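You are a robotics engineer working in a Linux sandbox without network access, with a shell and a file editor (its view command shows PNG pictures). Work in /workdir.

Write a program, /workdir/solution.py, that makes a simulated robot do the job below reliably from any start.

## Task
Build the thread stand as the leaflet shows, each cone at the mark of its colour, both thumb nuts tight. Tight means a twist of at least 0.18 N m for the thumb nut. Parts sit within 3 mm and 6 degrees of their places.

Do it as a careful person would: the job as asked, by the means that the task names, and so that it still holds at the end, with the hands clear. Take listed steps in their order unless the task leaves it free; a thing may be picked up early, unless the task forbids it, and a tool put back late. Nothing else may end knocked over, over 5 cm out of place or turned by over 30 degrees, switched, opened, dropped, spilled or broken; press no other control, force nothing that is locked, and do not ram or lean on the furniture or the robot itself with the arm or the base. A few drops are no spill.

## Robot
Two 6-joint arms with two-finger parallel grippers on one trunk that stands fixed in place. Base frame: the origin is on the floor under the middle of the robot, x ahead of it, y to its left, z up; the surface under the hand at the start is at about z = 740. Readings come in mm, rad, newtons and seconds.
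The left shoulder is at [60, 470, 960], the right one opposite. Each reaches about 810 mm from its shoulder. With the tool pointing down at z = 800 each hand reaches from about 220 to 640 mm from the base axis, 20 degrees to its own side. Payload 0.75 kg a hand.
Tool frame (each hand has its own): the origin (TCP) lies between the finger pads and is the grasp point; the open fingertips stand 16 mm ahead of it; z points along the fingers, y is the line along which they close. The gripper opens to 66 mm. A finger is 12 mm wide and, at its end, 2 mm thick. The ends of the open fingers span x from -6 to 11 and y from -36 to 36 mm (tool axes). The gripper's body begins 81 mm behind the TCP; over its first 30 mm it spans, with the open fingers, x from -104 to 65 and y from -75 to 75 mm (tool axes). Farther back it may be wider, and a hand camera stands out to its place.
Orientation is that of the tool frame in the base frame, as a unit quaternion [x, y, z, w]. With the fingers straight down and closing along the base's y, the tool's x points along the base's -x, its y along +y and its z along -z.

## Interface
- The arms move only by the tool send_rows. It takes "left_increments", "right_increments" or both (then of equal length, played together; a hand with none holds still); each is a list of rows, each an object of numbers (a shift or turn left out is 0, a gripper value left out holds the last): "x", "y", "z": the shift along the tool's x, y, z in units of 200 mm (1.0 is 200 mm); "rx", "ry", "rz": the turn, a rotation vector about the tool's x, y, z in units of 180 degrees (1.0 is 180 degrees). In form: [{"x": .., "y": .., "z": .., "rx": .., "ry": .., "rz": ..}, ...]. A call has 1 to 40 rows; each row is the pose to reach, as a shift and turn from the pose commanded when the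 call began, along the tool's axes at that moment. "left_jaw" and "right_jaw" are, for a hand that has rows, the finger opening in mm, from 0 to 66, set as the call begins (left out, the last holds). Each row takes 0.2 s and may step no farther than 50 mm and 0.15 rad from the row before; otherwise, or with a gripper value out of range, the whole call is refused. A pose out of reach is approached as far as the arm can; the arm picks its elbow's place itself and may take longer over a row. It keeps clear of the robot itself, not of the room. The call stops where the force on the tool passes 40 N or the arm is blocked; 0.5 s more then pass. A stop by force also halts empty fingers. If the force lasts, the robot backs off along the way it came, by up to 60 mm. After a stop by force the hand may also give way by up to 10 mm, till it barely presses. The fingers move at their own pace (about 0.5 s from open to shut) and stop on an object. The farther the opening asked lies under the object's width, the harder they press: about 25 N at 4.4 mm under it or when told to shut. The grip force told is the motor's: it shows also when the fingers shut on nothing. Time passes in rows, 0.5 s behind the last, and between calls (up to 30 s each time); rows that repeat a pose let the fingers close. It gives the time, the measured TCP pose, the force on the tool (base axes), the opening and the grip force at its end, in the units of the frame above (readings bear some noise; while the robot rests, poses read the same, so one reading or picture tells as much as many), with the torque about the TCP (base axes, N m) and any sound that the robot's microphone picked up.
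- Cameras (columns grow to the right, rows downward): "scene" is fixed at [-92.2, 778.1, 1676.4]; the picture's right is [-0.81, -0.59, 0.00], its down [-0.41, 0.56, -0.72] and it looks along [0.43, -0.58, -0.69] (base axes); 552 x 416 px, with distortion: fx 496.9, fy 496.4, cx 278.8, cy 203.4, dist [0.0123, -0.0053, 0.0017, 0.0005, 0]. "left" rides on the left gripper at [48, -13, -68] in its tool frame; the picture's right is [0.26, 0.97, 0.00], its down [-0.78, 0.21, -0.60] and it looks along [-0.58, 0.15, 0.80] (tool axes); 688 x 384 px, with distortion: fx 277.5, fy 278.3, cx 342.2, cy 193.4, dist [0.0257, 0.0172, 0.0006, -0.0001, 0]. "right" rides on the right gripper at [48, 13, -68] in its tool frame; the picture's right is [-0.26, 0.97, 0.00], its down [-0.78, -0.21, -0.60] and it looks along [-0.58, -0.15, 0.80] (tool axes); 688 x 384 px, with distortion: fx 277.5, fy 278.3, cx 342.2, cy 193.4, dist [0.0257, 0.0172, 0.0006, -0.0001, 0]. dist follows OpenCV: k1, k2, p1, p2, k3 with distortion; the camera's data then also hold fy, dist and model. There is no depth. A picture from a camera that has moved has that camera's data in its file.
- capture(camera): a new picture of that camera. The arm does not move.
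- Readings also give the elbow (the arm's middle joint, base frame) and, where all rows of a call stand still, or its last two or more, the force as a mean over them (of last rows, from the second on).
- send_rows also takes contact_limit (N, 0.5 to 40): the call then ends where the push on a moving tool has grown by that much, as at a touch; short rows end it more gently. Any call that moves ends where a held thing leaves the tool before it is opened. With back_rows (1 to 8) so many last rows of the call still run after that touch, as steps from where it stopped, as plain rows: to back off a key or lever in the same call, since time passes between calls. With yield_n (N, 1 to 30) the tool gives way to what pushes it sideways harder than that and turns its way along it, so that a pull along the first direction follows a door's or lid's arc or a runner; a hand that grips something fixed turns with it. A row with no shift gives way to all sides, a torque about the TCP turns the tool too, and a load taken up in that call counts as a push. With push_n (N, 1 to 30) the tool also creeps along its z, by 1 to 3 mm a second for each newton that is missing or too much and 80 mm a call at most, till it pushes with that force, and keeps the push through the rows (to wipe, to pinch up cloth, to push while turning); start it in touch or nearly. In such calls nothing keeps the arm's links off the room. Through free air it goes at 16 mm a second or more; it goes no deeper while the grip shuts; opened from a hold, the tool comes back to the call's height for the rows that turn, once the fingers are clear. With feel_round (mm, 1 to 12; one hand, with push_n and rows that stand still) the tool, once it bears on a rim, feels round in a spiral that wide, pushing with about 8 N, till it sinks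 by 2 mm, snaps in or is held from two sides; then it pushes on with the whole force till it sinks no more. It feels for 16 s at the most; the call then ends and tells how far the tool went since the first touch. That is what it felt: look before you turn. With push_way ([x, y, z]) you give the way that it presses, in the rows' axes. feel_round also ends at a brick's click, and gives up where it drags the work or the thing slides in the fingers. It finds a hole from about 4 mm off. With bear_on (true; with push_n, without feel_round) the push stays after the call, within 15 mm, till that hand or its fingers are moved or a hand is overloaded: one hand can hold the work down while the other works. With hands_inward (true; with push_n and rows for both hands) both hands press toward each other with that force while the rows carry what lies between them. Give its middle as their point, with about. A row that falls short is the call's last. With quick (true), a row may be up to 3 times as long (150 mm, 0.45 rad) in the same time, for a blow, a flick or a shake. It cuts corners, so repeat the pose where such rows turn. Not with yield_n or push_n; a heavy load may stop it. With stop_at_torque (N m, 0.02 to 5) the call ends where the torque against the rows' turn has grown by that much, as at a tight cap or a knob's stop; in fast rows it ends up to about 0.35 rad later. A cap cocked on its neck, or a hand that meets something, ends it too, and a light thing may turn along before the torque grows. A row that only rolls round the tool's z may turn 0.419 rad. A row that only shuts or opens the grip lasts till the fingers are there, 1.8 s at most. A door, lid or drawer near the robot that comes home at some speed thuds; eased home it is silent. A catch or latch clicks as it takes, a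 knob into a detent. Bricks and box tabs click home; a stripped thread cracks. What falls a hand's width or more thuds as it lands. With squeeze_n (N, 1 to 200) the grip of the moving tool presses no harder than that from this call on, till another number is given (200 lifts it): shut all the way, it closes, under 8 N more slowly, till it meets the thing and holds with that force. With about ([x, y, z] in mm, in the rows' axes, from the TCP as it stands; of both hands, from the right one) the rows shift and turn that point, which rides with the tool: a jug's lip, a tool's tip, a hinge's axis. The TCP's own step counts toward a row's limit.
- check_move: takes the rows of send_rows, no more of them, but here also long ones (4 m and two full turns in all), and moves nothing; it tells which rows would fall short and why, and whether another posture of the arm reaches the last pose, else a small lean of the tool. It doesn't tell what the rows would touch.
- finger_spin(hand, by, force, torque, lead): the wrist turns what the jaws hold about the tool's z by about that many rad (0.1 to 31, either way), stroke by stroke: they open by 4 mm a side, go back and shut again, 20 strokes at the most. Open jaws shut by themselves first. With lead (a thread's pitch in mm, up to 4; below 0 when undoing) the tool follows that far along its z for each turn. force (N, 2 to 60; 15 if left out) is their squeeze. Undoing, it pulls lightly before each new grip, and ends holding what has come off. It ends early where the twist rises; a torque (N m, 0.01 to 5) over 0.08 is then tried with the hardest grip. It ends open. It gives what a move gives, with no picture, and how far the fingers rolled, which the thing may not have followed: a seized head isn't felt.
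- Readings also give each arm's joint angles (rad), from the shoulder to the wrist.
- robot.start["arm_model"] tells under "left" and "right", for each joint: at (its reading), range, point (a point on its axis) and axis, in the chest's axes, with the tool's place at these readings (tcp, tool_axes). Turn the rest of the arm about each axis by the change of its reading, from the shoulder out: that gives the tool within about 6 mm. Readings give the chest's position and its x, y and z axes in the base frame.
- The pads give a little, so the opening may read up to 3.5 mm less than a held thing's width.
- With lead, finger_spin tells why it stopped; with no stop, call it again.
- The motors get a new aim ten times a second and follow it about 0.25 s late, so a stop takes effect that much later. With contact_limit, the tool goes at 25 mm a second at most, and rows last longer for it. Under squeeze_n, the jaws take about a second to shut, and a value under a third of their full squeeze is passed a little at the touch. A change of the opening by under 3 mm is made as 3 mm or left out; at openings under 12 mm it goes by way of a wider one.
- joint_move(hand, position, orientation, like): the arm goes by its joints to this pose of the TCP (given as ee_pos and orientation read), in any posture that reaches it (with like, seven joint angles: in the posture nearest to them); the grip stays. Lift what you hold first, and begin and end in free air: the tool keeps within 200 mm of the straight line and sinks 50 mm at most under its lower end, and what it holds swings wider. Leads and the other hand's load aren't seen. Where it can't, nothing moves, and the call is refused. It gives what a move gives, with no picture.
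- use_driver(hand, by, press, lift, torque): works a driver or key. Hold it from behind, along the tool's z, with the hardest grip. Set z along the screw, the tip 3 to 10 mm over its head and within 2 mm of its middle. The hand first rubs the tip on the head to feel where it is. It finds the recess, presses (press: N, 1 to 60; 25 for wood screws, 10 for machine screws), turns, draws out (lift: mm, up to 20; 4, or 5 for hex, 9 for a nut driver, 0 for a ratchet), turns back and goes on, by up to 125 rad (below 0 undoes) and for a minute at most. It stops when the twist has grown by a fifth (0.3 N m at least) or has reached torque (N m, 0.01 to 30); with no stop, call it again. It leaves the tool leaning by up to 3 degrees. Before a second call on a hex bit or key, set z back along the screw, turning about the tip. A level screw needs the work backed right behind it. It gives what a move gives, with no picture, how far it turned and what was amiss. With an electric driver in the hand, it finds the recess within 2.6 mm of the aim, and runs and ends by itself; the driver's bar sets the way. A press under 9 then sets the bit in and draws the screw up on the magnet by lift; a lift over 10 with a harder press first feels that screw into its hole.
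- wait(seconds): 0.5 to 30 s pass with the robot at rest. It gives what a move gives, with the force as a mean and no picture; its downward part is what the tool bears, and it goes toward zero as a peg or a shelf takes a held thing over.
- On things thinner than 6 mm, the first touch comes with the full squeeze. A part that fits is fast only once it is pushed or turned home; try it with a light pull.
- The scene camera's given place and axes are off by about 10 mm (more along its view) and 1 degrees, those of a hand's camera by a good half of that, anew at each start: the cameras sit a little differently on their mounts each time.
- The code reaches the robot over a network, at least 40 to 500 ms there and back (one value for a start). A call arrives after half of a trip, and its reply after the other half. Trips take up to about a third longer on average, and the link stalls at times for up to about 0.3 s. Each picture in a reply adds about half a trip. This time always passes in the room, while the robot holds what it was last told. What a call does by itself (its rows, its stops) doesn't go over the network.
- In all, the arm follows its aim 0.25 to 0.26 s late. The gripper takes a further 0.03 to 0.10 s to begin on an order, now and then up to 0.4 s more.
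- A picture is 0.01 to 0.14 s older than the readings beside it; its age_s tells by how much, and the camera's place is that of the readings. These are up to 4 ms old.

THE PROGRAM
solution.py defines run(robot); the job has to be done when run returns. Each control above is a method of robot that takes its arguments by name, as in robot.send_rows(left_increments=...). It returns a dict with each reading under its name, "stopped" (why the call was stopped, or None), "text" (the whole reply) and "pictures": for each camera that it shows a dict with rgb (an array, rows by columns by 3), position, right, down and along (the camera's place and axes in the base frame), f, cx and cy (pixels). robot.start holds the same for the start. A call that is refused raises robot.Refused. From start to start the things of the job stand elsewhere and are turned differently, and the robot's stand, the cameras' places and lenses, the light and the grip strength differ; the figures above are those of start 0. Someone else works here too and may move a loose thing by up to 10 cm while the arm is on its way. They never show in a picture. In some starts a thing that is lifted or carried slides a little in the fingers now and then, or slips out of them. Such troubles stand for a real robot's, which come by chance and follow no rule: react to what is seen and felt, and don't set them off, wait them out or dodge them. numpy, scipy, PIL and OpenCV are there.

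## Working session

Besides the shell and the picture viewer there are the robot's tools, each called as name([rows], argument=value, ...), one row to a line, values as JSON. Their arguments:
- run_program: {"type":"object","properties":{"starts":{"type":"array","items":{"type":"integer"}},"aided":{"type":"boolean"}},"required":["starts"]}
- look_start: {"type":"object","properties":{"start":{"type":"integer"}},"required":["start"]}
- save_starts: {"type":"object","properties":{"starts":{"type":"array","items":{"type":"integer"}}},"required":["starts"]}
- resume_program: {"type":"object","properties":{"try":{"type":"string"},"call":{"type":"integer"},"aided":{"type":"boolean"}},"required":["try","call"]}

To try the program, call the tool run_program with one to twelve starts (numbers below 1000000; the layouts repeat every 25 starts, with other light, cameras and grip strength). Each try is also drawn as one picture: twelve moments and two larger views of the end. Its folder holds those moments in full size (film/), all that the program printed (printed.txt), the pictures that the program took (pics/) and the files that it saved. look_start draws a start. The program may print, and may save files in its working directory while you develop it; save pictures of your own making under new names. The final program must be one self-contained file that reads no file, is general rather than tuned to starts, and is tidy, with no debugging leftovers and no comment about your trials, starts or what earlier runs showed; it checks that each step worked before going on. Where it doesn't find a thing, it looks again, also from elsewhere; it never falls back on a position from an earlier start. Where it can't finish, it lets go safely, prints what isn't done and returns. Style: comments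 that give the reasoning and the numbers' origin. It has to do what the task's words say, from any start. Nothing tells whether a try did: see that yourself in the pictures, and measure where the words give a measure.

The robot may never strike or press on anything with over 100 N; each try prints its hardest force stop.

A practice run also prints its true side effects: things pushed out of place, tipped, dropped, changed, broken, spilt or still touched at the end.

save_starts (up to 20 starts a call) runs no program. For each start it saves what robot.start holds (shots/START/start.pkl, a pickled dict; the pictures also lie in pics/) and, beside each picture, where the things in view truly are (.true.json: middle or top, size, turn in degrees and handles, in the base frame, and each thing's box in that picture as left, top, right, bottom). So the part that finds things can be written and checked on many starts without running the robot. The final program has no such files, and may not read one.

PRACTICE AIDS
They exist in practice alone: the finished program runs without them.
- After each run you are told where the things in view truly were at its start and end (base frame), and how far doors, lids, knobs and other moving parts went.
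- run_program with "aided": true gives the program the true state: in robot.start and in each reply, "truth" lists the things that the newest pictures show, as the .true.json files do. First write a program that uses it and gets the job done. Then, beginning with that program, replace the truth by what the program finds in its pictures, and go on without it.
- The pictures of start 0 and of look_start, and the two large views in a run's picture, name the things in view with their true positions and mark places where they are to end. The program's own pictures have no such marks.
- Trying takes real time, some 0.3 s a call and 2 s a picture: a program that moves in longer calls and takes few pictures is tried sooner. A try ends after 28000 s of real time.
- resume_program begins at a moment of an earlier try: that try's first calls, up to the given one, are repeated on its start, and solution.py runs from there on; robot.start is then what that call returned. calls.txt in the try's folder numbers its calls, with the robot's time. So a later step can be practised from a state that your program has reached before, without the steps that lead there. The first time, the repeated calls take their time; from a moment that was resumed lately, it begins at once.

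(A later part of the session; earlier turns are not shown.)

```bash
cd /workdir; cat src/h_plan.py
```

```text
# ----------------------------------------------------------------------------
# Planning: grips, free spots, places to look from, and ways between them.
# ----------------------------------------------------------------------------

class Hold:
    """How a kind is gripped: across this width, at one of these heights on its axis and with one of
    these leans (degrees, the best first), reach mm short of the fingertips.  A short part that
    lies against something can also be taken by its two ends, which are length apart."""

    def __init__(self, width, opening, reach, heights, leans, azimuth=0.0, lean_cost=0.1, length=None):
        self.width, self.length, self.opening = width, length, opening
        self.pinch = np.array([3.2, 0.0, 16 - reach])       # the pads' middle line is at x = 3.2
        choices = [(pose(height * UP, leaning(azimuth, lean * DEG)),
                    abs(height - heights[0]) / 25 + abs(lean - leans[0]) * lean_cost)
                   for height, lean in itertools.product(heights, leans)]
        choices += [(pose(length / 2 * UP, turn(0, way * np.pi / 2)), 1.0) for way in (1, -1) if length]
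        self.grips, self.costs = (np.array(column) for column in zip(*choices))
        self.grips = self.grips @ pose(-self.pinch)


# The hand's rail is 67 mm behind the TCP, so over a spindle the hand has to lean.
HOLDS = {DISH: Hold(21, 44, 6, [13], [30, 25, 35, 40, 45, 50]),
         HOLDER: Hold(28, 46, 6, [10], [25, 10, 15, 20, 30, 35, 40, 45, 50]),
         POST: Hold(16, 34, 12, [165, 150, 180], [35, 25, 40, 45, 50, 55, 60]),
         CONE: Hold(46.8, 66, 12, [125], [30, 20, 40, 50]),
         BAR: Hold(24, 44, 7, [4, 6.5, 9], [10, 0, 20, 30], azimuth=np.pi / 2),
         NUT: Hold(27.4, 44, 5, [12], [0, 10, 20, 30, 35, 40, 45, 50])}
# A fallen part is gripped near its centre of mass, with whatever lean its two poses call for.
LEANS = np.arange(-180, 180, 5)
FALLEN_HOLDS = {HOLDER: Hold(28, 46, 6, [10], LEANS, lean_cost=0, length=HOLDER_TOP),
                NUT: Hold(27.4, 44, 5, [12], LEANS, lean_cost=0, length=NUT_TOP),
                CONE: Hold(46.8, 66, 12, [100, 125, 75, 50], LEANS[::2], lean_cost=0),
                POST: Hold(16, 34, 3, [130, 160, 100, 190, 70, 40], LEANS[::2], lean_cost=0)}

APPROACH = 55.0         # the hand comes and goes along its fingers, this far
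NARROW, AMPLE = 4.0, 14.0       # the least clearance at a grip, and what is as good as any
TRUNK_X = 130.0         # nearer than this to the line of the shoulders, a hand may meet the robot
JOINT_MM = np.array([450, 450, 350, 120, 150, 80])      # about how far a radian of each joint moves the hand


def hold_for(part):
    return part.fallen and FALLEN_HOLDS.get(part.kind) or HOLDS[part.kind]


class Move:
    """A part's way to a goal: by which arm, with which tool pose in the part's frame."""

    def __init__(self, score, arm, part, grip, goal):
        self.score, self.arm, self.part, self.grip, self.goal = score, arm, part, grip, goal
        self.hold = hold_for(part)


def best_of(moves):
    return max((move for move in moves if move and move.score > -np.inf), key=lambda move: move.score, default=None)


class Planner(Tracer):
    def __init__(self, robot):
        super().__init__(robot)
        self.setbacks = 0       # since the last step was done; each makes the choices more random

    def distance(self, points, reach, but=()):
        """From points (n x 3) to the nearest thing but the bench; parts count only within reach."""
        free = SURROUNDINGS.distance(apply(inverse(self.leaflet.pose), points))
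        for part in self.parts:
            if part not in but and not (part.lost and part.parent is None):
                local = apply(inverse(part.pose), points)
                near = ((local > part.kind.low - reach) & (local < part.kind.high + reach)).all(1)
                if near.any():
                    free[near] = np.minimum(free[near], part.kind.shape.distance(local[near]))
        return free

    def clearance(self, arm, q, gap, but=(), travelling=False):
        """The arm's least distance to anything, for joint angles (..., 6).  On the
        way its load counts too, and so do the other arm and parts that may be anywhere."""
        centres, radii = arm.spheres(q, gap, travelling)
        points, radii = centres.reshape(-1, 3), np.broadcast_to(radii, centres.shape[:-1]).ravel()
        free = np.minimum(self.distance(points, 70, [*but, arm.load]), points[:, 2] - TABLE_Z) - radii
        if travelling:
            others, sizes = arm.other.spheres(arm.other.q, arm.other.gap)
            leeway = 60 if arm.other.load else 15       # with a load it is about to go down and back
            free = np.minimum(free, (cdist(points, others) - sizes).min(1) - radii - leeway)
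            free[radii == 0] = np.minimum(free, points[:, 0] - TRUNK_X)[radii == 0]
            if self.lost():     # going lower than their tops is possible, but dear
                top = TABLE_Z + max(part.kind.high[2] for part in self.lost())
                free = np.minimum(free, np.maximum(points[:, 2] - radii - top, 15))
        else:
            free[radii == 0] *= 3       # the fingertips are placed by sight, and need less room
        return free.reshape(centres.shape[:-1]).min(-1)

    def rate(self, arm, kind, stands, grips, rise, but=()):
        """For parts standing at these poses (n) and these grips (m): the score of the best
        of the part's turns, and that turned grip.  The hand has to come in along its
        fingers and go up by rise, with room and well within its joints' ranges."""
        turned = kind.turns @ grips[:, None]
        T = stands[:, None, None] @ turned
        usable = (T[..., 2, 2] < -0.3) & (np.abs(T[..., 2, 1]) < 0.62)     # from above, closing about level
        usable[usable] = in_range(arm.joints(T[usable]), 0.04)
        scores = np.where(usable, 0.0, -np.inf)
        for index in np.array_split(np.flatnonzero(scores == 0), 1 + (scores == 0).sum() // 300):
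            at = T.reshape(-1, 4, 4)[index]
            q = arm.joints(np.array([at, backed(at, APPROACH / 2), backed(at, APPROACH),
                                     raised(at, rise / 2), raised(at, rise + 12)]))
            room = np.full(len(at), -np.inf)
            possible = in_range(q, 0.04).all(0)
            if possible.any():
                room[possible] = self.clearance(arm, q[:, possible], HOLDS[kind].opening, but).min(0)
            # At 0.75 rad the elbow has 23 mm of reach left, for a load that slides or a part that moves.
            strain = (20 * np.maximum(0.75 - q[..., 2], 0) + 12 * np.maximum(0.45 - q[..., 4], 0)
                      + 1.5 * np.abs(q[..., 3]) + 0.7 * np.abs(q[..., 5])).max(0)
            strain += 8 * at[:, 2, 1] ** 2      # the first finger to touch would push the part up or down
            scores.flat[index] = np.where(room > NARROW, np.minimum(room, AMPLE) - strain, -np.inf)
        scores -= self.random.uniform(0, 1.5 * min(self.setbacks, 4), scores.shape)
        return scores.max(-1), turned[np.arange(len(grips)), scores.argmax(-1)]

    def ways_to_take(self, arm, part):
        """The score and the grip for each way to take the part from where it is."""
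        scores, grips = self.rate(arm, part.kind, part.pose[None], hold_for(part).grips, part.lift)
        return scores[0], grips[0]

    def link(self, arm, part, hold, scores, stands, rise):
        """Given the scores of the ways to hold at one end of a move: for each of these
        poses at its other end, the best score of the whole move and that way's number."""
        usable = np.flatnonzero(scores > -np.inf)
        if not len(usable) or not len(stands):
            return np.full(len(stands), -np.inf), np.zeros(len(stands), int)
        there = self.rate(arm, part.kind, stands, hold.grips[usable], rise, [part])[0]
        both = 0.8 * np.minimum(there, scores[usable]) + 0.1 * (there + scores[usable]) - hold.costs[usable]
        return both.max(1), usable[both.argmax(1)]

    def moves(self, part, stands, rise):
        """For each of these poses, the best single move that takes the part there, or None."""
        found = []
        for arm in self.arms:
            picks, grips = self.ways_to_take(arm, part)
            scores, ways = self.link(arm, part, hold_for(part), picks, stands, rise)
            found.append([Move(score, arm, part, grips[way], stand) for score, way, stand in zip(scores, ways, stands)])
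        return [best_of(options) for options in zip(*found)]

    @contextlib.contextmanager
    def supposing(self, poses):
        """Plans as if the parts in this dict stood at the poses given for them."""
        real = {part: (part.parent, part.local) for part in poses}
        for part, T in poses.items():
            part.parent, part.local = None, T
        yield
        for part in poses:
            part.parent, part.local = real[part]

    def without(self, part):
        return self.supposing({part: raised(part.pose, -500)})

    def spots(self, part, arms, count, tilt=0.0, sway=0.0):
        """Some poses in which the part has room on the bench, within reach of one arm out of each of
        these lists.  Its tilt may be larger by up to sway.  A part on its side may roll, and keeps off the edge."""
        kind = part.kind
        points = apply(self.leaflet.pose, self.random.uniform((BENCH_FRONT, MAT_EDGE, 0), (-20, 400, 0), (9000, 3)))
        points = points[self.distance(points + 2 * UP, 70, [part]) > min(kind.high[:2]) + 5]
        for choice in arms:
            points = points[sum(np.linalg.norm(points - arm.shoulder[:3, 3], axis=1) < 760 for arm in choice)
                            + np.zeros(len(points)) > 0]
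        points = points[:1500]
        yaws, sways = self.random.uniform(0, (2 * np.pi, sway), (len(points), 2)).T
        T = kind.lying(*points.T[:2], yaws, tilt + sways)
        body = apply(T, np.vstack([kind.outline, kind.body]))
        room = self.distance(body.reshape(-1, 3), 30, [part]).reshape(body.shape[:2]).min(1)
        front = apply(inverse(self.leaflet.pose), body)[..., 0].min(1) - BENCH_FRONT
        return T[(room > 9 + kind.high[2] / 40) & (front > (40 if tilt else 10 - 0.4 * kind.radius))][:count]

    def relays(self, part, goals, rise, meanwhile=(), tilt=0.0, sway=0.0):
        """Moves to free spots from which the part can go on to one of these poses, by another
        grip or the other hand, once other parts stand as the dict meanwhile has them."""
        hold = (FALLEN_HOLDS if tilt else HOLDS)[part.kind]
        takers = [arm for arm in self.arms if self.ways_to_take(arm, part)[0].max() > -np.inf]
        with self.supposing(dict(meanwhile)):
            ways = {arm: self.rate(arm, part.kind, goals, hold.grips, rise, [part])[0].max(0) for arm in self.arms}
        givers = [arm for arm in ways if ways[arm].max() > -np.inf]
        spots = self.spots(part, [takers, givers], 200 if tilt else 120, tilt, sway)
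        if not len(spots):
            return []
        resting = part.kind.lying(*apply(spots, [part.kind.middle])[:, 0].T[:2], np.arctan2(-spots[:, 0, 1], spots[:, 1, 1]), tilt)
        with self.supposing(dict(meanwhile)):
            onward = np.max([self.link(arm, part, hold, ways[arm], resting, LIFT)[0] for arm in givers], 0)
        if tilt:        # any new way of lying may help more than none
            onward = np.maximum(onward, self.random.uniform(-25, -15, len(onward)))
        moves = self.moves(part, spots[onward > -np.inf], LIFT)
        waiting = [other.pose[:2, 3] for other in self.known([part]) if other.parent is None]
        for move, score in zip(moves, onward[onward > -np.inf]):
            if move:        # the nearer the better, but the fingers will need room round the other parts too
                crowding = max(0, part.kind.radius + 55 - cdist([move.goal[:2, 3]], waiting).min())
                move.score = min(move.score, score) - np.linalg.norm((move.goal - part.pose)[:2, 3]) / 250 - crowding / 4
        return [move for move in moves if move]

    def vantage(self, arm, points, distance, slant, along=None):
        """A free tool pose whose camera has most of these points in plain view, from about this far, looking
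        about slant degrees off the vertical, and if possible along a given line.  None if there is none."""
        count, mount = 1500, arm.camera.local
        R = leaning(self.random.uniform(-np.pi, np.pi, count), self.random.normal(slant - 33, 9, count) * DEG)
        way = unit(R @ mount[:3, :3] @ (0, -0.2, 1) + self.random.normal(0, 0.2, (count, 3)))
        T = pose(np.mean(points, 0) - distance * way - R @ mount[:3, 3], R)
        q = arm.joints(T)
        usable = np.flatnonzero(in_range(q, 0.12) & (np.abs(q[:, 3]) < 1.2))[:150]
        usable = usable[self.clearance(arm, q[usable], FULL_GAP, travelling=True) > 22] if len(usable) else usable
        fringe = (np.asarray(points)[:, None] + 0.06 * distance * np.vstack([np.eye(3)[:2], -np.eye(3)[:2], [0, 0, 0]])).reshape(-1, 3)
        scores = [Shot(arm, q[k], self.open_view[arm]).plain(fringe, self.known()).mean()
                  - abs(np.arccos(-way[k, 2]) / DEG - slant) / 150 - np.abs(q[k] - arm.q).max() / 30 for k in usable]
        if not len(usable) or max(scores) < 0.15:
            return None
        earlier = [unit(np.mean(points, 0) - shot.camera[:3, 3]) for shot in self.trail]    # a search needs new sides
        worth = cdist(way[usable], earlier + [UP]).min(1) if along is None else np.abs(way[usable] @ along)
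        return T[usable[np.argmax(np.array(scores) * (0.5 + worth.clip(0, 0.7)))]]

    def stepping_stones(self, arm, goal, count=900):
        """Joint angles between which a way from the arm to the goal may lead: random ones,
        mostly higher and nearer the shoulder, and those straight up or back from either end."""
        T = arm.tool(arm.q + np.clip(self.random.uniform(-0.25, 1.25, (count, 1)), 0, 1) * (goal - arm.q))
        scale, home = self.random.uniform(15, 150, (count, 1)), unit((arm.shoulder - T)[:, :3, 3] * (1, 1, 0))
        T = shifted(T, scale * (0.8 * self.random.standard_normal((count, 3)) + 0.5 * home + UP))
        T[:, :3, :3] = turn(2, self.random.normal(0, scale[:, 0] / 300)) @ T[:, :3, :3]
        steps = np.array([20, 45, 80, 130, 200, 270, 340])
        ends = [away(arm.tool(end), steps) for away in (raised, backed) for end in (arm.q, goal)]
        q = arm.joints(np.vstack(ends + [T]))
        return q[in_range(q, 0.05)][:400]

    def route(self, arm, goal, rounds=2):
        """Joint angles row by row from the arm to the goal.  A lazy roadmap: the cheapest way
        over the stones is checked, and costs more the closer it passes to anything."""
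        nodes = np.vstack([arm.q, goal, self.stepping_stones(arm, goal)])
        room = self.clearance(arm, nodes, arm.gap, travelling=True)
        nodes, room = (a[(room > 14) | (np.arange(len(room)) < 2)] for a in (nodes, room))
        lengths, roomy, checked = cdist(nodes * JOINT_MM, nodes * JOINT_MM), np.clip(room, 10, 90), {}
        costs = lengths + 60 + lengths ** 2 / (roomy + roomy[:, None])      # until checked, long tight legs are suspect

        def along(a, b):
            return np.linspace(nodes[a], nodes[b], int(lengths[a, b] / 10) + 2)

        def check(a, b):
            free = self.clearance(arm, along(a, b), arm.gap, travelling=True)
            gone = np.linspace(0, lengths[a, b], len(free))
            floor = np.minimum(11, np.minimum(room[a] + 0.15 * gone, room[b] + 0.15 * gone[::-1]) - 1.5)
            costs[a, b] = costs[b, a] = (np.inf if (free < floor).any()
                                         else lengths[a, b] + 60 + 1.5 * np.maximum(32 - free, 0).sum())
            checked[a, b], checked[b, a] = free, free[::-1]

        for _ in range(700):
            total, before = dijkstra(costs, indices=0, return_predecessors=True)
            if total[1] == np.inf:
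                break
            way = [1]
            while way[0]:
                way.insert(0, before[way[0]])
            legs = list(zip(way, way[1:]))
            if all(leg in checked for leg in legs):
                if all(leg in checked for leg in itertools.combinations(way, 2)):
                    return np.vstack([paced(along(a, b), lengths[a, b], checked[a, b]) for a, b in legs])
                legs = itertools.combinations(way, 2)       # a free way: now try its short cuts
            for leg in set(legs) - set(checked):
                check(*leg)
        if rounds > 1:
            return self.route(arm, goal, rounds - 1)
        raise Trouble(f"the {arm.side} arm finds no free way")


def paced(line, length, room):
    """Rows along a straight line of joint angles: slower where there is little room,
    and starting and ending gently, since the arm lags and would cut the corner."""
    marks, done, rows = np.linspace(0, length, len(line)), 0.0, []
    while done < length:
        near = room[np.abs(marks - done - 15) < 45].min()
        done += min(np.clip(near, 12, 42), 12 + 0.8 * done, 6 + 0.55 * (length - done))
        rows.append(line[0] + (line[-1] - line[0]) * min(done / length, 1))
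    return np.array(rows + [line[-1]])
```

```bash
cd /workdir; cat src/e_arm.py; cat /tmp/t8.py; sed -n 1,154p src/a_geometry.py
```

```text
# ----------------------------------------------------------------------------
# One arm: where its tool truly is, and how to get it to a pose.
# ----------------------------------------------------------------------------

class Trouble(Exception):
    """A step did not work; the job may try it again."""


# The true tool follows the readings to 0.3 mm once the shoulder's place, the
# joints' zeros and the camera's mount are known.  Their spreads follow the task's
# figures: some millimetres and 2 to 6 degrees, and a good half of 10 mm and 1 degree.
SHOULDER_SPREAD = spread(6, 3, 0.4)
ZERO_SPREAD = np.diag([0.015, 0.010, 0.012, 0.035, 0.035, 0.030]) ** 2
MOUNT_SPREAD = spread(3.5, 6.5, 0.6, 0.8)
READING_NOISE = spread(0.2, 0.2, 0.06, 0.06)

# A joint rests off its command by its sag, give or take its friction (rad).  Both grow with
# the lever at which the arm's weight acts on it (mm); the figures are fitted to free moves.
SAG = np.array([0, 6.8, 3.5, 15, 15, 0]) * 1e-5
FRICTION = np.array([3, 10, 6, 4, 4, 4]) * 1e-3
LOAD_FRICTION = np.array([0, 2.8, 0, 0, 0, 0]) * 1e-5

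FULL_GAP = 66.0
TAP = 9.0       # the arm gives by about 2 N a mm, so a tap that meets a rim presses with under 20 N


class Arm(Frame):
    """The tool's frame.  Its six errors in the filter are the joints' zeros."""

    def __init__(self, robot, side, belief):
        self.robot, self.side = robot, side
        self.shoulder = pose(np.add(robot.start["chest position"], robot.start["arm_model"][side]["point"][1]))
        super().__init__(belief, Frame(belief, None, self.shoulder, SHOULDER_SPREAD), None, ZERO_SPREAD)
        self.zeros, self.other = np.zeros(6), None
        self.read(robot.start)
        picture = robot.start["pictures"][side]
        axes = Rotation.from_matrix(np.array([picture[axis] for axis in ("right", "down", "along")]).T)
        mount = inverse(self.shoulder @ forward(self.q)) @ pose(picture["position"], axes.as_matrix())
        self.camera = Frame(belief, self, mount, MOUNT_SPREAD)
        self.aim, self.aim_known = self.q, False    # the commanded joint angles
        self.sag, self.friction = 0, FRICTION       # what this arm's own moves make of those figures
        self.pressed = False                        # whether the last move may have ended against something
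        self.load, self.held_gap = None, 0.0        # the part in the fingers, and their gap on it
        self.pinch = np.zeros(3)                    # where between the pads it is held
        self.opening, self.way_out = FULL_GAP, None     # after a setback: how far to open, where to take the TCP

    def correct(self, step):
        self.zeros = self.zeros + step

    def locate(self, q=None):
        q = (self.q if q is None else q) + self.zeros
        shoulder, J = self.parent.locate()
        J = adjoint(inverse(forward(q))) @ J
        J[:, self.block] += jacobian(q)
        return shoulder @ forward(q), J

    @property
    def pose(self):
        return self.tool(self.q)

    def tool(self, q):
        """The true tool poses at these joint readings."""
        return self.parent.pose @ forward(q + self.zeros)

    def joints(self, T):
        """The joint readings at which the tool truly is at these poses."""
        return joints_for(inverse(self.parent.pose) @ T) - self.zeros

    def spheres(self, q, gap, loaded=False):
        """Centres (..., n, 3) and radii of the spheres that fill the arm, and its load too."""
        elbow, wrist, tool = link_poses(q + self.zeros)
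        hand = hand_spheres(gap)
        if loaded and self.load:
            hand = np.vstack([hand, np.insert(apply(self.load.local, self.load.kind.outline), 3, 2.0, 1)])
        links = np.moveaxis(polyline([elbow / 2, elbow, (elbow + wrist) / 2, wrist], 4), 0, -2)
        centres = np.concatenate([apply(tool, hand[:, :3]), links], -2)
        return apply(self.parent.pose, centres), np.r_[hand[:, 3], polyline([[45], [55], [35], [35]], 4)[:, 0]]

    def read(self, reply):
        reading = {key[len(self.side) + 1:]: value for key, value in reply.items() if key.startswith(self.side)}
        T = pose(reading["ee_pos"], Rotation.from_quat(reading["orientation"]).as_matrix())
        self.q = joints_for(inverse(self.shoulder) @ T)
        self.gap, self.grip_force = reading["finger_gap"], reading["gripper_force"]
        self.force, self.torque = np.array(reading["wrist_force"]), np.array(reading["wrist_torque"])

    def order(self, control, **arguments):
        """Calls one of the robot's controls.  The other arm is read too: it creeps while it waits."""
        self.aim_known = False      # unless the call runs to its end
        reply = control(**arguments)
        self.read(reply)
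        self.other.read(reply)
        if reply["stopped"] or "out of reach" in reply["text"]:
            raise Trouble(f"the {self.side} arm fell short: {reply['stopped'] or 'out of reach'}")
        self.aim_known = True

    def lags(self, q):
        """How far the joints rest off their commands at q: after turning forward, and back."""
        elbow, wrist, tool = link_poses(q + 1e-4 * np.eye(7, 6, -1))
        height = 0.35 * elbow[:, 2] + 0.45 * wrist[:, 2] + 0.2 * tool[:, 2, 3]      # of the centre of mass
        lever = (height[0] - height[1:]) / 1e-4
        return self.sag + SAG * lever + np.outer((-1, 1), self.friction + LOAD_FRICTION * np.abs(lever))

    def find_aim(self):
        """Rows count from the commanded pose, which a reading does not tell.  At the
        start and after a stop, a joint move to about the present pose fixes it."""
        if not self.aim_known:
            self.aim = np.clip(self.q - self.lags(self.q).mean(0), JOINT_LOW, JOINT_HIGH)
            T = self.shoulder @ forward(self.aim)
            self.order(self.robot.joint_move, hand=self.side, position=T[:3, 3].tolist(),
                       orientation=Rotation.from_matrix(T[:3, :3]).as_quat().tolist())

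    def send(self, aims, **options):
        """Commands these joint angles row by row."""
        rows = []
        for before, after in zip([self.aim, *aims], aims):     # a row may take 50 mm and 0.15 rad
            step = untwist(inverse(forward(before)) @ forward(after))
            count = int(max(np.linalg.norm(step[:3]) / 46, np.linalg.norm(step[3:]) / 0.14)) + 1
            rows += list(np.linspace(before, after, count + 1)[1:])
        while rows:
            back = inverse(forward(self.aim))
            steps = np.array([untwist(back @ forward(q)) for q in rows[:40]])
            count = max(1, np.logical_and.accumulate(np.linalg.norm(steps[:, 3:], axis=1) < 2.8).sum())
            steps = steps[:count] / np.repeat([200, np.pi], 3)
            options[self.side + "_increments"] = [dict(zip(("x", "y", "z", "rx", "ry", "rz"), step))
                                                  for step in steps.tolist()]
            self.order(self.robot.send_rows, **options)
            self.aim, rows = rows[count - 1], rows[count:]

    def dropped(self):
        """Shut fingers close further when their load is gone."""
        return self.load is not None and self.gap < self.held_gap - 4

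    def follow(self, path, free=True, hold=0):
        """Moves the joints along a path, one row a point.  Each joint's command leads
        it by its friction.  A move that may touch something teaches nothing of that."""
        self.find_aim()
        last, run, aims = self.q, np.zeros(6), []
        low, high = self.lags(last)
        lag = np.clip(last - self.aim, low, high)
        strain, beyond = lag - (low + high) / 2, (last - self.aim - lag) * (not self.pressed)
        for q in path:
            low, high = self.lags(q)
            strain = np.clip(strain - 12 * (q - last), (low - high) / 2, (high - low) / 2)     # it turns round at once
            beyond = beyond * np.exp(-np.abs(q - last) / 0.03)
            run = np.clip(run + q - last, -0.025, 0.025)
            aims.append(np.clip(q - (low + high) / 2 - strain - beyond, JOINT_LOW - 0.05, JOINT_HIGH))
            last = q
        self.loosen(np.eye(6) * 3e-7 * np.abs(last - self.q).max())     # what the calibration leaves out
        self.pressed = not free
        self.send(aims + aims[-1:] * hold)
        if self.dropped():
            raise Trouble(f"the {self.load.kind.name} slipped out of the fingers")
        if free:
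            surprise = np.clip(self.q - self.aim - np.where(run > 0, low, high), -0.012, 0.012) * (np.abs(run) > 0.02)
            self.sag = self.sag + 0.15 * surprise
            self.friction = np.maximum(self.friction - 0.15 * surprise * np.sign(run), 0)

    def line(self, goal, step):
        """Joint angles along the straight way to a pose, step mm apart at most."""
        start = self.pose
        way = untwist(inverse(start) @ goal)
        count = int(max(np.linalg.norm(way[:3]), 200 * np.linalg.norm(way[3:])) / step) + 1
        path = self.joints(np.array([start @ twist(way * k / count) for k in range(1, count + 1)]))
        if not in_range(path, -0.03).all() or np.abs(np.diff([self.q, *path], axis=0)).max() > 1:
            raise Trouble(f"the {self.side} arm cannot go straight to {goal[:3, 3].round()}")
        return path

    def glide(self, goal, step=8.0, **options):
        self.follow(self.line(goal, step), **options)

    def miss(self, goal, point):
        """How far a point of the tool is from its place at the goal, in the room's axes."""
        return apply(self.pose, point) - apply(goal, point)

    def settle(self, goal, point):
        """Goes to a pose, and again while friction keeps a point of the tool too far from it.
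        Each try misses by chance, so the 1.8 mm asked of the first grow to what a grip can bear."""
        for within in np.linspace(1.8, 4.5, 7):
            self.glide(goal, 4, hold=1)
            if np.linalg.norm(self.miss(goal, point)) < within:
                return
        raise Trouble(f"the {self.side} hand does not get to {goal[:3, 3].round()}")

    def tap(self, goal, point, within):
        """Brings a point of the tool down through its place at the goal, from TAP mm above to TAP mm
        below if nothing stops it.  Gives how far beside that place it passed.  Elbow and wrist move
        in jerks of 1 to 3 mm, so they are trimmed by trial first; then only the shoulder turns."""
        q = self.joints(goal)
        levers = (apply(self.tool(q + 1e-4 * np.eye(6)), [point])[:, 0] - apply(self.tool(q), point)) / 1e-4
        down = np.eye(6)[1] / -levers[1, 2]         # the joints' turn that lowers the point by 1 mm,
        sink = down @ levers                        # and the way that it goes then
        self.glide(self.tool(q - TAP * down), 4, hold=1)
        for tries in itertools.count():
            miss = self.miss(goal, point)
            beside = (miss + miss[2] * sink)[:2]
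            if np.linalg.norm(beside) < within * (1 + tries / 8) and miss[2] > 2 or tries == 8:
                break
            joints, step = [0, 1, 2 if tries % 2 else 4], np.zeros(6)
            step[joints] = np.linalg.solve(levers[joints].T, -miss - TAP * sink)
            step[1] *= abs(step[1] / down[1]) > 4   # the height of hovering hardly matters
            self.follow([self.q + step], hold=1)
        self.follow(self.q + np.outer(np.linspace(0, miss[2] + TAP, 8)[1:], down), free=False)
        return beside

    def set_jaw(self, gap):
        """Opens the fingers, or shuts them (0), and waits for them."""
        self.find_aim()
        self.opening = gap or self.opening
        self.send([self.aim] * 2, **{self.side + "_jaw": float(gap)})
exec(open('/workdir/tools/ckload.py').read())
import re
out=pickle.load(open('/workdir/runs/024_start15/probe.pkl','rb')); rows=[]; free=[]
for side,T,text in out:
    m=re.search(r'\(row (\d+): (.*?);',text)
    if not m: free.append(T); continue
    k=int(m[1])-1; free.append(T[:k])
    if 'body' in m[2]: rows.append((side,T[k],k))
print(len(rows),len(out))
H=hand_spheres(66)
for side,T,k in sorted(rows,key=lambda r:(r[1][2,3],r[1][1,3])):
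    c=apply(T,H[:,:3]); d=c[:,0]-H[:,3]; low=c[:,2]-H[:,3]<850
    print(side[0],T[:3,3].round().astype(int),'lean %d az %d'%(180-tilt_of(T)/DEG,np.arctan2(-T[1,0],-T[0,0])/DEG),k,'minx %d at z %d'%(d.min(),c[d.argmin(),2]),'| low minx %d'%d[low].min(initial=999))
import contextlib
import itertools

import cv2
import numpy as np
from scipy.sparse.csgraph import dijkstra
from scipy.spatial.distance import cdist
from scipy.spatial.transform import Rotation
from scipy.stats import qmc


# ----------------------------------------------------------------------------
# Poses and the arm's kinematics.  Lengths are mm, angles rad, poses 4 x 4.
# ----------------------------------------------------------------------------

TABLE_Z = 740.0
UP = np.array([0.0, 0.0, 1.0])
DEG = np.pi / 180

# Link lengths and joint ranges as robot.start["arm_model"] gives them.  The arm stays before the trunk,
# and elbow and wrist stay bent a little: straight (0.196 and 0 rad), they would lose a freedom.
UPPER_ARM = np.array([59.55, 0.0, 300.0])
FOREARM = 300.0
WRIST_TO_TCP = 199.8
JOINT_LOW = np.array([-1.6, -1.815, 0.27, -3.054, 0.12, -3.054])
JOINT_HIGH = np.array([1.6, 1.222, 3.107, 3.054, 2.199, 3.054])


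def unit(v):
    return v / np.maximum(np.linalg.norm(v, axis=-1, keepdims=True), 1e-12)


def wrap(angle, period=2 * np.pi):
    return (angle + period / 2) % period - period / 2


def turn(axis, angle):
    """Rotation matrices about base axis 0, 1 or 2; angle may be an array."""
    c, s = np.cos(angle), np.sin(angle)
    i, j = (axis + 1) % 3, (axis + 2) % 3
    R = np.zeros(np.shape(angle) + (3, 3))
    R[..., axis, axis] = 1
    R[..., i, i], R[..., i, j], R[..., j, i], R[..., j, j] = c, -s, s, c
    return R


def pose(p=(0, 0, 0), R=np.eye(3)):
    p, R = np.asarray(p, float), np.asarray(R)
    T = np.zeros(np.broadcast_shapes(p.shape[:-1], R.shape[:-2]) + (4, 4))
    T[..., :3, :3], T[..., :3, 3], T[..., 3, 3] = R, p, 1
    return T


def inverse(T):
    Rt = np.swapaxes(T[..., :3, :3], -1, -2)
    return pose(-(Rt @ T[..., :3, 3:])[..., 0], Rt)


def apply(T, points):
    return np.asarray(points, float) @ np.swapaxes(T[..., :3, :3], -1, -2) + (
        T[:3, 3] if T.ndim == 2 else T[..., None, :3, 3])


def twist(v):
    """The pose that lies a small shift v[:3] and turn v[3:] from the origin."""
    return pose(v[:3], Rotation.from_rotvec(v[3:]).as_matrix())


def untwist(T):
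    return np.r_[T[:3, 3], Rotation.from_matrix(T[:3, :3]).as_rotvec()]


def adjoint(T):
    """Carries a twist from the frame T to the frame in which T is given."""
    R = T[:3, :3]
    return np.block([[R, np.cross(T[:3, 3], R.T).T], [np.zeros((3, 3)), R]])


def shifted(T, by):
    return pose(T[..., :3, 3] + by, T[..., :3, :3])


def raised(T, height):
    return shifted(T, np.multiply.outer(height, UP))


def backed(T, distance):
    """A tool pose, drawn back along its fingers."""
    return T @ pose(np.multiply.outer(distance, -UP))


def standing(x, y, z, yaw=0.0):
    return pose(np.stack(np.broadcast_arrays(x, y, z), -1), turn(2, yaw))


def yaw_of(T):
    return np.arctan2(T[1, 0], T[0, 0])


def tilt_of(T):
    return np.arccos(np.clip(T[2, 2], -1, 1))


def leaning(azimuth, lean):
    """Tool axes with the closing line level and the fingers pointing down,
    leaned toward the azimuth.  The camera is on the side they lean away from."""
    return turn(2, azimuth) @ turn(1, np.pi - np.asarray(lean))


def link_poses(q):
    """Elbow, wrist and tool pose in the shoulder's frame, for joint angles (..., 6)."""
    upper = turn(2, q[..., 0]) @ turn(1, q[..., 1])
    fore = upper @ turn(1, q[..., 2])
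    tool = fore @ turn(2, q[..., 3]) @ turn(1, q[..., 4]) @ turn(2, q[..., 5])
    elbow = upper @ UPPER_ARM
    wrist = elbow + FOREARM * fore[..., 2]
    return elbow, wrist, pose(wrist + WRIST_TO_TCP * tool[..., 2], tool)


def forward(q):
    return link_poses(q)[2]


def joints_for(T):
    """Joint angles for tool poses in the shoulder's frame, with the wrist pitched
    down.  Beyond the reach the arm comes out straight, which is out of range."""
    w = T[..., :3, 3] - WRIST_TO_TCP * T[..., :3, 2]
    upper, crank = np.linalg.norm(UPPER_ARM), np.arctan2(UPPER_ARM[0], UPPER_ARM[2])
    bend = np.arccos(np.clip(((w * w).sum(-1) - upper ** 2 - FOREARM ** 2) / (2 * upper * FOREARM), -1, 1))
    waist = np.arctan2(w[..., 1], w[..., 0])
    shoulder = (np.arctan2(np.hypot(w[..., 0], w[..., 1]), w[..., 2]) - crank
                - np.arctan2(FOREARM * np.sin(bend), upper + FOREARM * np.cos(bend)))
    fore = turn(2, waist) @ turn(1, shoulder + bend + crank)
    M = np.swapaxes(fore, -1, -2) @ T[..., :3, :3]
    return np.stack([waist, shoulder, bend + crank, np.arctan2(M[..., 1, 2], M[..., 0, 2]),
                     np.arccos(np.clip(M[..., 2, 2], -1, 1)),
                     np.arctan2(M[..., 2, 1], -M[..., 2, 0])], -1)


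def in_range(q, margin=0.0):
    return ((q > JOINT_LOW + margin) & (q < JOINT_HIGH - margin)).all(-1)


def jacobian(q):
    """The tool's twist, in its own frame, for each joint's turn."""
    moved = inverse(forward(q)) @ forward(q + 1e-4 * np.eye(6))
    return np.c_[moved[:, :3, 3], Rotation.from_matrix(moved[:, :3, :3]).as_rotvec()].T / 1e-4


def polyline(corners, count):
    """count points on each leg of a line through the corners, with the last corner."""
    corners = np.asarray(corners, float)
    legs = [np.linspace(a, b, count, endpoint=False) for a, b in zip(corners, corners[1:])]
    return np.vstack(legs + [corners[-1:]])
```

```bash
cd /workdir; cat src/i_handle.py
```

```text
# ----------------------------------------------------------------------------
# Handling: looking round, picking, carrying, fitting and screwing parts.
# ----------------------------------------------------------------------------

# Tool poses (x, y, z, azimuth, lean), higher than any part, whose pictures cover the work place.
SURVEY = {"left": [(300, 200, 1080, 0, 5), (420, 140, 1060, 10, 10), (440, 420, 1070, -10, 15),
                   (270, 450, 1080, -25, 0)],
          "right": [(400, -100, 1040, 45, 15), (270, -40, 1080, 10, 0), (400, -220, 1050, 10, 12),
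                    (270, -260, 1060, 15, 0)]}
PARKED = {"left": (250, 560, 1060, 0, 5), "right": (250, -400, 1040, 0, 5)}

# On its place: how a part may be off by its play, or by not being quite down.
PLAY = {DISH: spread(0.5, 2, 1), HOLDER: spread(0.5, 2, 1), POST: POST_PLAY + spread(0, 2),
        CONE: spread(1.5, 2, 1), BAR: spread(2, 2, 0.4, 0.4), NUT: spread(0.7, 2, 1)}

# The twist read on a free nut is the wrist's friction, up to 0.07 N m with a noise of 0.025.
# Once the nut bears on the bar it grows by about 0.6 N m a radian; 0.18 is asked for.
# A grip of 25 N slips at about 0.3, and then reads anything from there down.
BEARING, ENOUGH, TIGHT = 0.13, 0.24, 0.33
TURN_STEP = 0.11
PITCH, MOST_TURNS = 1.0, 11         # an M6 thread; the nut has under 7 mm to go


def tool_at(x, y, z, azimuth, lean):
    return pose((x, y, z), leaning(azimuth * DEG, lean * DEG))


class Place:
    """Where a part belongs, on a parent or on the bench (None).  The part goes on from rise mm
    higher up, finds its way in from catch mm off, and comes to rest short mm too high."""

    def __init__(self, name, kind, parent, local, rise=0.0, catch=1.0, short=0.0):
        self.name, self.kind, self.parent, self.local = name, kind, parent, local
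        self.rise, self.catch, self.short = rise, catch, short
        self.part, self.done, self.faults = None, False, 0
        self.twists = []        # those read while a nut was turned here

    @property
    def pose(self):
        return self.parent.pose @ self.local if self.parent else self.local

    def gates(self, arm):
        """The points of the part that have to find their way in, one after the other.  Each
        comes with a function: the part's pose as that point enters, aimed an offset beside."""
        return [(np.zeros(3), lambda offset: shifted(self.pose, (*offset, self.rise)))] if self.rise else []


def is_tight(twists):
    """A nut keeps the highest twist that it has been given.  Three readings have to show that,
    or the last two; the longer the fingers have been slipping, the less margin is asked."""
    bearing = sorted(twist for twist in twists if twist > BEARING)
    return sum(twists[-2:]) / 2 > TIGHT or sum(bearing[-3:]) / 3 > max(TIGHT - 0.007 * len(bearing), ENOUGH)


class Hunt:
    """Where to try next for a hole that is believed at offset 0: each try that
    meets the rim makes the offsets within catch of it less likely."""

    def __init__(self, catch):
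        self.catch = catch
        self.offsets = np.dstack(np.mgrid[-14:15, -14:15]).reshape(-1, 2) * catch / 3
        self.odds = (1 + (self.offsets ** 2).sum(1) / catch ** 2 / 3) ** -2.5

    def caught(self, offsets):
        return np.exp(-(cdist(offsets, self.offsets) / self.catch) ** 4)

    def best(self):
        return self.offsets[np.argmax(self.caught(self.offsets) @ self.odds)]

    def failed(self, offsets):
        self.odds *= 1 - 0.85 * self.caught(offsets).mean(0)


class Handler(Planner):
    def travel(self, arm, T):
        arm.find_aim()
        arm.follow(self.route(arm, arm.joints(T)))

    def park(self, arm):
        T = tool_at(*PARKED[arm.side])
        if np.linalg.norm((arm.pose - T)[:3, 3]) > 40:
            self.travel(arm, T)

    def by_nearness(self, point):
        return sorted(self.arms, key=lambda arm: np.linalg.norm(arm.shoulder[:3, 3] - point))

    def go_see(self, arm, *view):
        """Takes the arm to a vantage and looks.  Gives the shot, or None if there is no vantage."""
        T = self.vantage(arm, *view)
        if T is None:
            return None
        self.travel(arm, T)
        if arm.gap < FULL_GAP - 3 and not arm.load:
            arm.set_jaw(FULL_GAP)
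        return self.look(arm)

    def inspect(self, points, distance, slant, arms=None):
        """Goes to look at these points with the first arm that has a view of them.  Gives the shot, or None."""
        for arm in arms or self.by_nearness(np.mean(points, 0)):
            self.park(arm.other)
            shot = self.go_see(arm, points, distance, slant)
            if shot:
                return shot
        return None

    def survey(self):
        """Looks over the work place with both hands.  A second survey starts afresh, from other places."""
        shots = []
        self.belief.forget()
        for part in self.parts:
            part.lost = part is not self.leaflet
        self.park(self.right)
        for arm in self.arms:
            for place in SURVEY[arm.side]:
                other = self.random.uniform(-1, 1, 5) * (40, 50, 0, 25, 5) * min(self.setbacks, 1)
                self.travel(arm, tool_at(*place + other))
                shots.append(self.shoot(arm, fingers=True))
            self.park(arm)
        self.chart(shots)

    def seek(self):
        """Takes some looks for lost parts: at what may be one, else where they are likeliest by then."""
        points = apply(self.leaflet.pose, WORK_PLACE)
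        near, followed = cdist(points, points) < 90, []
        for looks in itertools.count():
            hints = [hint for hint in self.trace()
                     if sum(np.linalg.norm(hint.mean(0) - old) < 50 for old in followed) < 4]
            if not self.lost() or looks == 10:
                return
            # From this far all of the part is in view, and the fingers are above it however it stands.
            distance = 190 + 0.8 * max(max(part.kind.high[2], part.kind.radius) for part in self.lost())
            if hints:
                followed.append(hints[0].mean(0))
                self.inspect(hints[0], distance, self.random.uniform(18, 40))
            else:
                patch = near[np.argmax(near @ self.odds)]
                self.inspect(points[patch], max(distance, 290), self.random.uniform(15, 40))
                self.odds[patch] *= 0.6

    def pick(self, move):
        arm, part, hold, planned = move.arm, move.part, move.hold, move.part.pose

        def tool(distance):
            return backed(part.pose @ move.grip, distance)

        def still_there():
            shot = self.look(arm)
            if part not in self.known() or np.linalg.norm((part.pose - planned)[:3, 3]) > 8:
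                raise Trouble(f"the {part.kind.name} has been moved")
            return part in shot.fits

        self.park(arm.other)
        if arm.gap > hold.opening + 3:
            arm.set_jaw(hold.opening)
        far = arm.joints(tool(APPROACH + 90))       # a first look, before the hand is among the things
        if in_range(far, 0.05) and self.clearance(arm, far, arm.gap, travelling=True) > 15:
            self.travel(arm, tool(APPROACH + 90))
            still_there()
        self.travel(arm, tool(APPROACH))
        if arm.gap < hold.opening - 3:
            arm.set_jaw(hold.opening)
        seen = still_there()
        arm.way_out = arm.pose[:3, 3]
        arm.glide(tool(APPROACH / 3))
        if not (still_there() or seen):
            self.lose(part)
            raise Trouble(f"the {part.kind.name} is not in view")
        arm.glide(tool(5), 4)
        arm.settle(tool(0), hold.pinch)
        self.grip(arm, part, hold.length if abs(move.grip[2, 1]) > 0.9 else hold.width)
        # The pads centre the part and set it parallel to themselves.
        pinch, lift = pose(hold.pinch), raised(arm.pose, part.lift)
        off = untwist(inverse(arm.pose @ pinch) @ part.pose @ move.grip @ pinch) * (1, 0, 1, 0, 1, 0)
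        local = pinch @ twist(off) @ inverse(move.grip @ pinch)
        slip = part.kind.slip(inverse(local) @ pinch)
        part.rest(arm, local, slip / 30, slip, 0)
        arm.load, arm.held_gap, arm.pinch, arm.way_out = part, arm.gap, hold.pinch, lift[:3, 3]
        arm.glide(lift, 5, free=False)
        arm.way_out = None
        self.look(arm)

    def grip(self, arm, part, width):
        arm.set_jaw(0)
        if not -4 < arm.gap - width < 2:       # the pads give by up to 3.5 mm
            raise Trouble(f"the fingers missed the {part.kind.name}")

    def face(self, arm, place):
        """Of the turns about its axis that leave the load the same, takes the best for this place as its own."""
        part = arm.load
        scores, grips = self.rate(arm, part.kind, place.pose[None], inverse(part.local)[None], place.rise)
        if scores[0, 0] == -np.inf:
            raise Trouble(f"the {part.kind.name} cannot be set down as it is held")
        part.rename(inverse(grips[0, 0] @ part.local))
        part.held_at(part.local)

    def witnesses(self, arm, place):
        """The hand's own camera looks down along a post, and can hardly tell a slide in the fingers from
        a swing.  So the other hand watches from the side, if it can get there.  Gives a list of it, or none."""
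        points = apply(place.pose, np.outer((25, 60, 100, 140, POST_TOP), UP))
        with contextlib.suppress(Trouble):
            if place.kind is POST and place.rise and any(
                    self.go_see(arm.other, points, distance, 60, arm.pose[:3, 1]) for distance in (270, 360)):
                return [arm.other]
        return []

    def put(self, arm, place):
        part, planned, offset = arm.load, place.pose, (0, 0)

        def tool(height):
            return shifted(place.pose, (*offset, height)) @ inverse(part.local)

        def off_place():
            return (part.pose - place.pose)[:3, 3]

        def watch():
            for eye in eyes:
                self.look(eye)

        self.park(arm.other)
        self.face(arm, place)
        self.travel(arm, tool(place.rise + 22))
        self.look(arm)
        eyes = self.witnesses(arm, place) + [arm]
        if place.parent and (place.parent not in self.known() or np.linalg.norm((place.pose - planned)[:3, 3]) > 8):
            raise Trouble(f"the {place.parent.kind.name} has been moved")
        arm.way_out = tool(place.rise + 22)[:3, 3]
        for hole, entry in place.gates(arm):
            self.thread(arm, hole, entry, place.catch, watch)
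        if place.rise and place.catch < 2:      # a snug part shows where its pin truly is
            offset = off_place()[:2]
        height, last = off_place()[2], place.short + 4
        for height in np.linspace(height, last, int(np.ceil((height - last) / 25)) + 1)[1:] if height > last else []:
            arm.glide(tool(height), 5, free=False)
        for press, allowed in ((1.5, 3.5), (5.0, 10.0 + 4 * self.setbacks)):      # let go a little high, it drops home
            arm.glide(tool(place.short - press), 2.5, free=False)
            watch()
            highest = (apply(part.pose, part.kind.outline) - apply(place.pose, part.kind.outline))[:, 2].max()
            if highest < place.short + allowed:
                return self.release(arm, place)
        raise Trouble(f"the {part.kind.name} does not go down")

    def thread(self, arm, hole, entry, catch, watch):
        """Taps until this point of the load has gone in by half the depth of a tap, and not down beside its way in."""
        part, hunt = arm.load, Hunt(catch)
        for _ in range(12):
            offset = hunt.best()
            beside = arm.tap(entry(offset) @ inverse(part.local), apply(part.local, hole), 0.4 * catch)
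            watch()
            off = apply(part.pose, hole) - apply(entry((0, 0)), hole)
            if off[2] < -TAP / 2 and np.linalg.norm(off[:2]) < catch + 4:
                return
            hunt.failed([offset + beside, off[:2]])
            arm.glide(raised(arm.pose, TAP - off[2]), 4, free=False)
            watch()
        raise Trouble(f"the {part.kind.name} does not go on")

    def release(self, arm, place):
        part, way_out = arm.load, backed(arm.pose, APPROACH)
        self.seat(part, place)
        arm.load, arm.way_out = None, way_out[:3, 3]
        arm.set_jaw(arm.opening)
        arm.glide(way_out, 7)
        arm.way_out = None
        self.look(arm)

    def seat(self, part, place):
        """Takes a part that has left the fingers to be on this place, till pictures tell better."""
        if part.fallen:
            part.rest(None, part.pose, part.kind.askew(3), part.kind.askew(3), LIFT)
        elif place.parent is None:
            level = standing(*part.pose[:2, 3], part.kind.lowest(place.pose), yaw_of(part.pose))
            part.stand(level, part.kind.level(2 + 10 * tilt_of(part.pose)))
        else:
            local, play = inverse(place.parent.pose) @ raised(place.pose, place.short), PLAY[part.kind]
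            part.rest(place.parent, local, play / 2, play, place.rise + 16)
            part.place, place.part, place.twists = place, part, []
            self.foot.loosen(FOOT.level(0.5))

    def stroke(self, arm, nut):
        """Tool poses about a nut's foot for one clockwise stroke.  The fingers point straight down
        if the arm reaches that far; else they lean, and the whole hand swings round the nut."""
        angles = np.arange(20, -21, -1) * TURN_STEP
        azimuth = np.arctan2(*(nut.pose - arm.shoulder)[1::-1, 3])
        for lean in np.array([0, 15, 20, 25, 30, 35, 40]) * DEG:
            grips = pose((13 + 5 * np.sin(lean)) * UP, leaning(azimuth + angles, lean)) @ pose(-11 * UP)
            q = arm.joints(np.array([shifted(grips, nut.pose[:3, 3] + height * UP) for height in (-7, 0, 45)]))
            good = (in_range(q, 0.05) & (np.abs(q[..., 3]) < 1.1)).all(0)
            good &= self.clearance(arm, q[1], HOLDS[NUT].opening, [nut]) > NARROW
            within = np.abs(angles) < np.abs(angles[~good]).min(initial=np.inf)
            if within.sum() * TURN_STEP > 1.6:
                return grips[within]
        raise Trouble(f"the {arm.side} arm cannot turn the {nut.kind.name}")

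    def tighten(self, place):
        """Screws a nut down stroke by stroke, till the twist shows that it is tight.  Once it bears, the
        twist is read after each row, and the fingers grip anew before they can work their way off it."""
        nut, twists = place.part, place.twists
        arm = self.by_nearness(nut.pose[:3, 3])[0]
        grips, done = self.stroke(arm, nut), 0

        def tools(height=0.0):
            return shifted(grips, nut.pose[:3, 3] + height * UP)

        self.park(arm.other)
        self.travel(arm, tools(40)[0])
        arm.set_jaw(HOLDS[NUT].opening)
        if nut not in self.look(arm).fits:
            raise Trouble(f"the {nut.kind.name} is not in view")
        arm.way_out = arm.pose[:3, 3]
        arm.glide(tools(4)[0], 6)
        for _ in range(int(2 * np.pi * MOST_TURNS / (TURN_STEP * (len(grips) - 1)))):
            if done:
                arm.follow(arm.joints(tools(2))[done::-1])
            self.look(arm)
            arm.settle(tools()[0], 11 * UP)
            self.grip(arm, nut, HOLDS[NUT].width)
            path, done, slow = arm.joints(tools()) - arm.joints(tools()[0]) + arm.q, 0, 0
            while done < len(path) - 1 and slow < 6 and not is_tight(twists):
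                rows = path[done + 1:][:4 if max(twists[-4:], default=0) < BEARING else 1]
                arm.follow(rows, free=False)
                twists.append(arm.torque[2])
                done, slow = done + len(rows), slow + (len(rows) == 1)
            arm.way_out = tools(40)[done][:3, 3]
            arm.set_jaw(arm.opening)
            nut.local = raised(nut.local, -PITCH * done * TURN_STEP / (2 * np.pi))
            nut.loosen(spread(0.2, 0.5))
            if is_tight(twists):
                break
        arm.glide(tools(40)[done], 6)
        arm.way_out = None
        if not is_tight(twists):
            raise Trouble(f"the {nut.kind.name} does not get tight")
```

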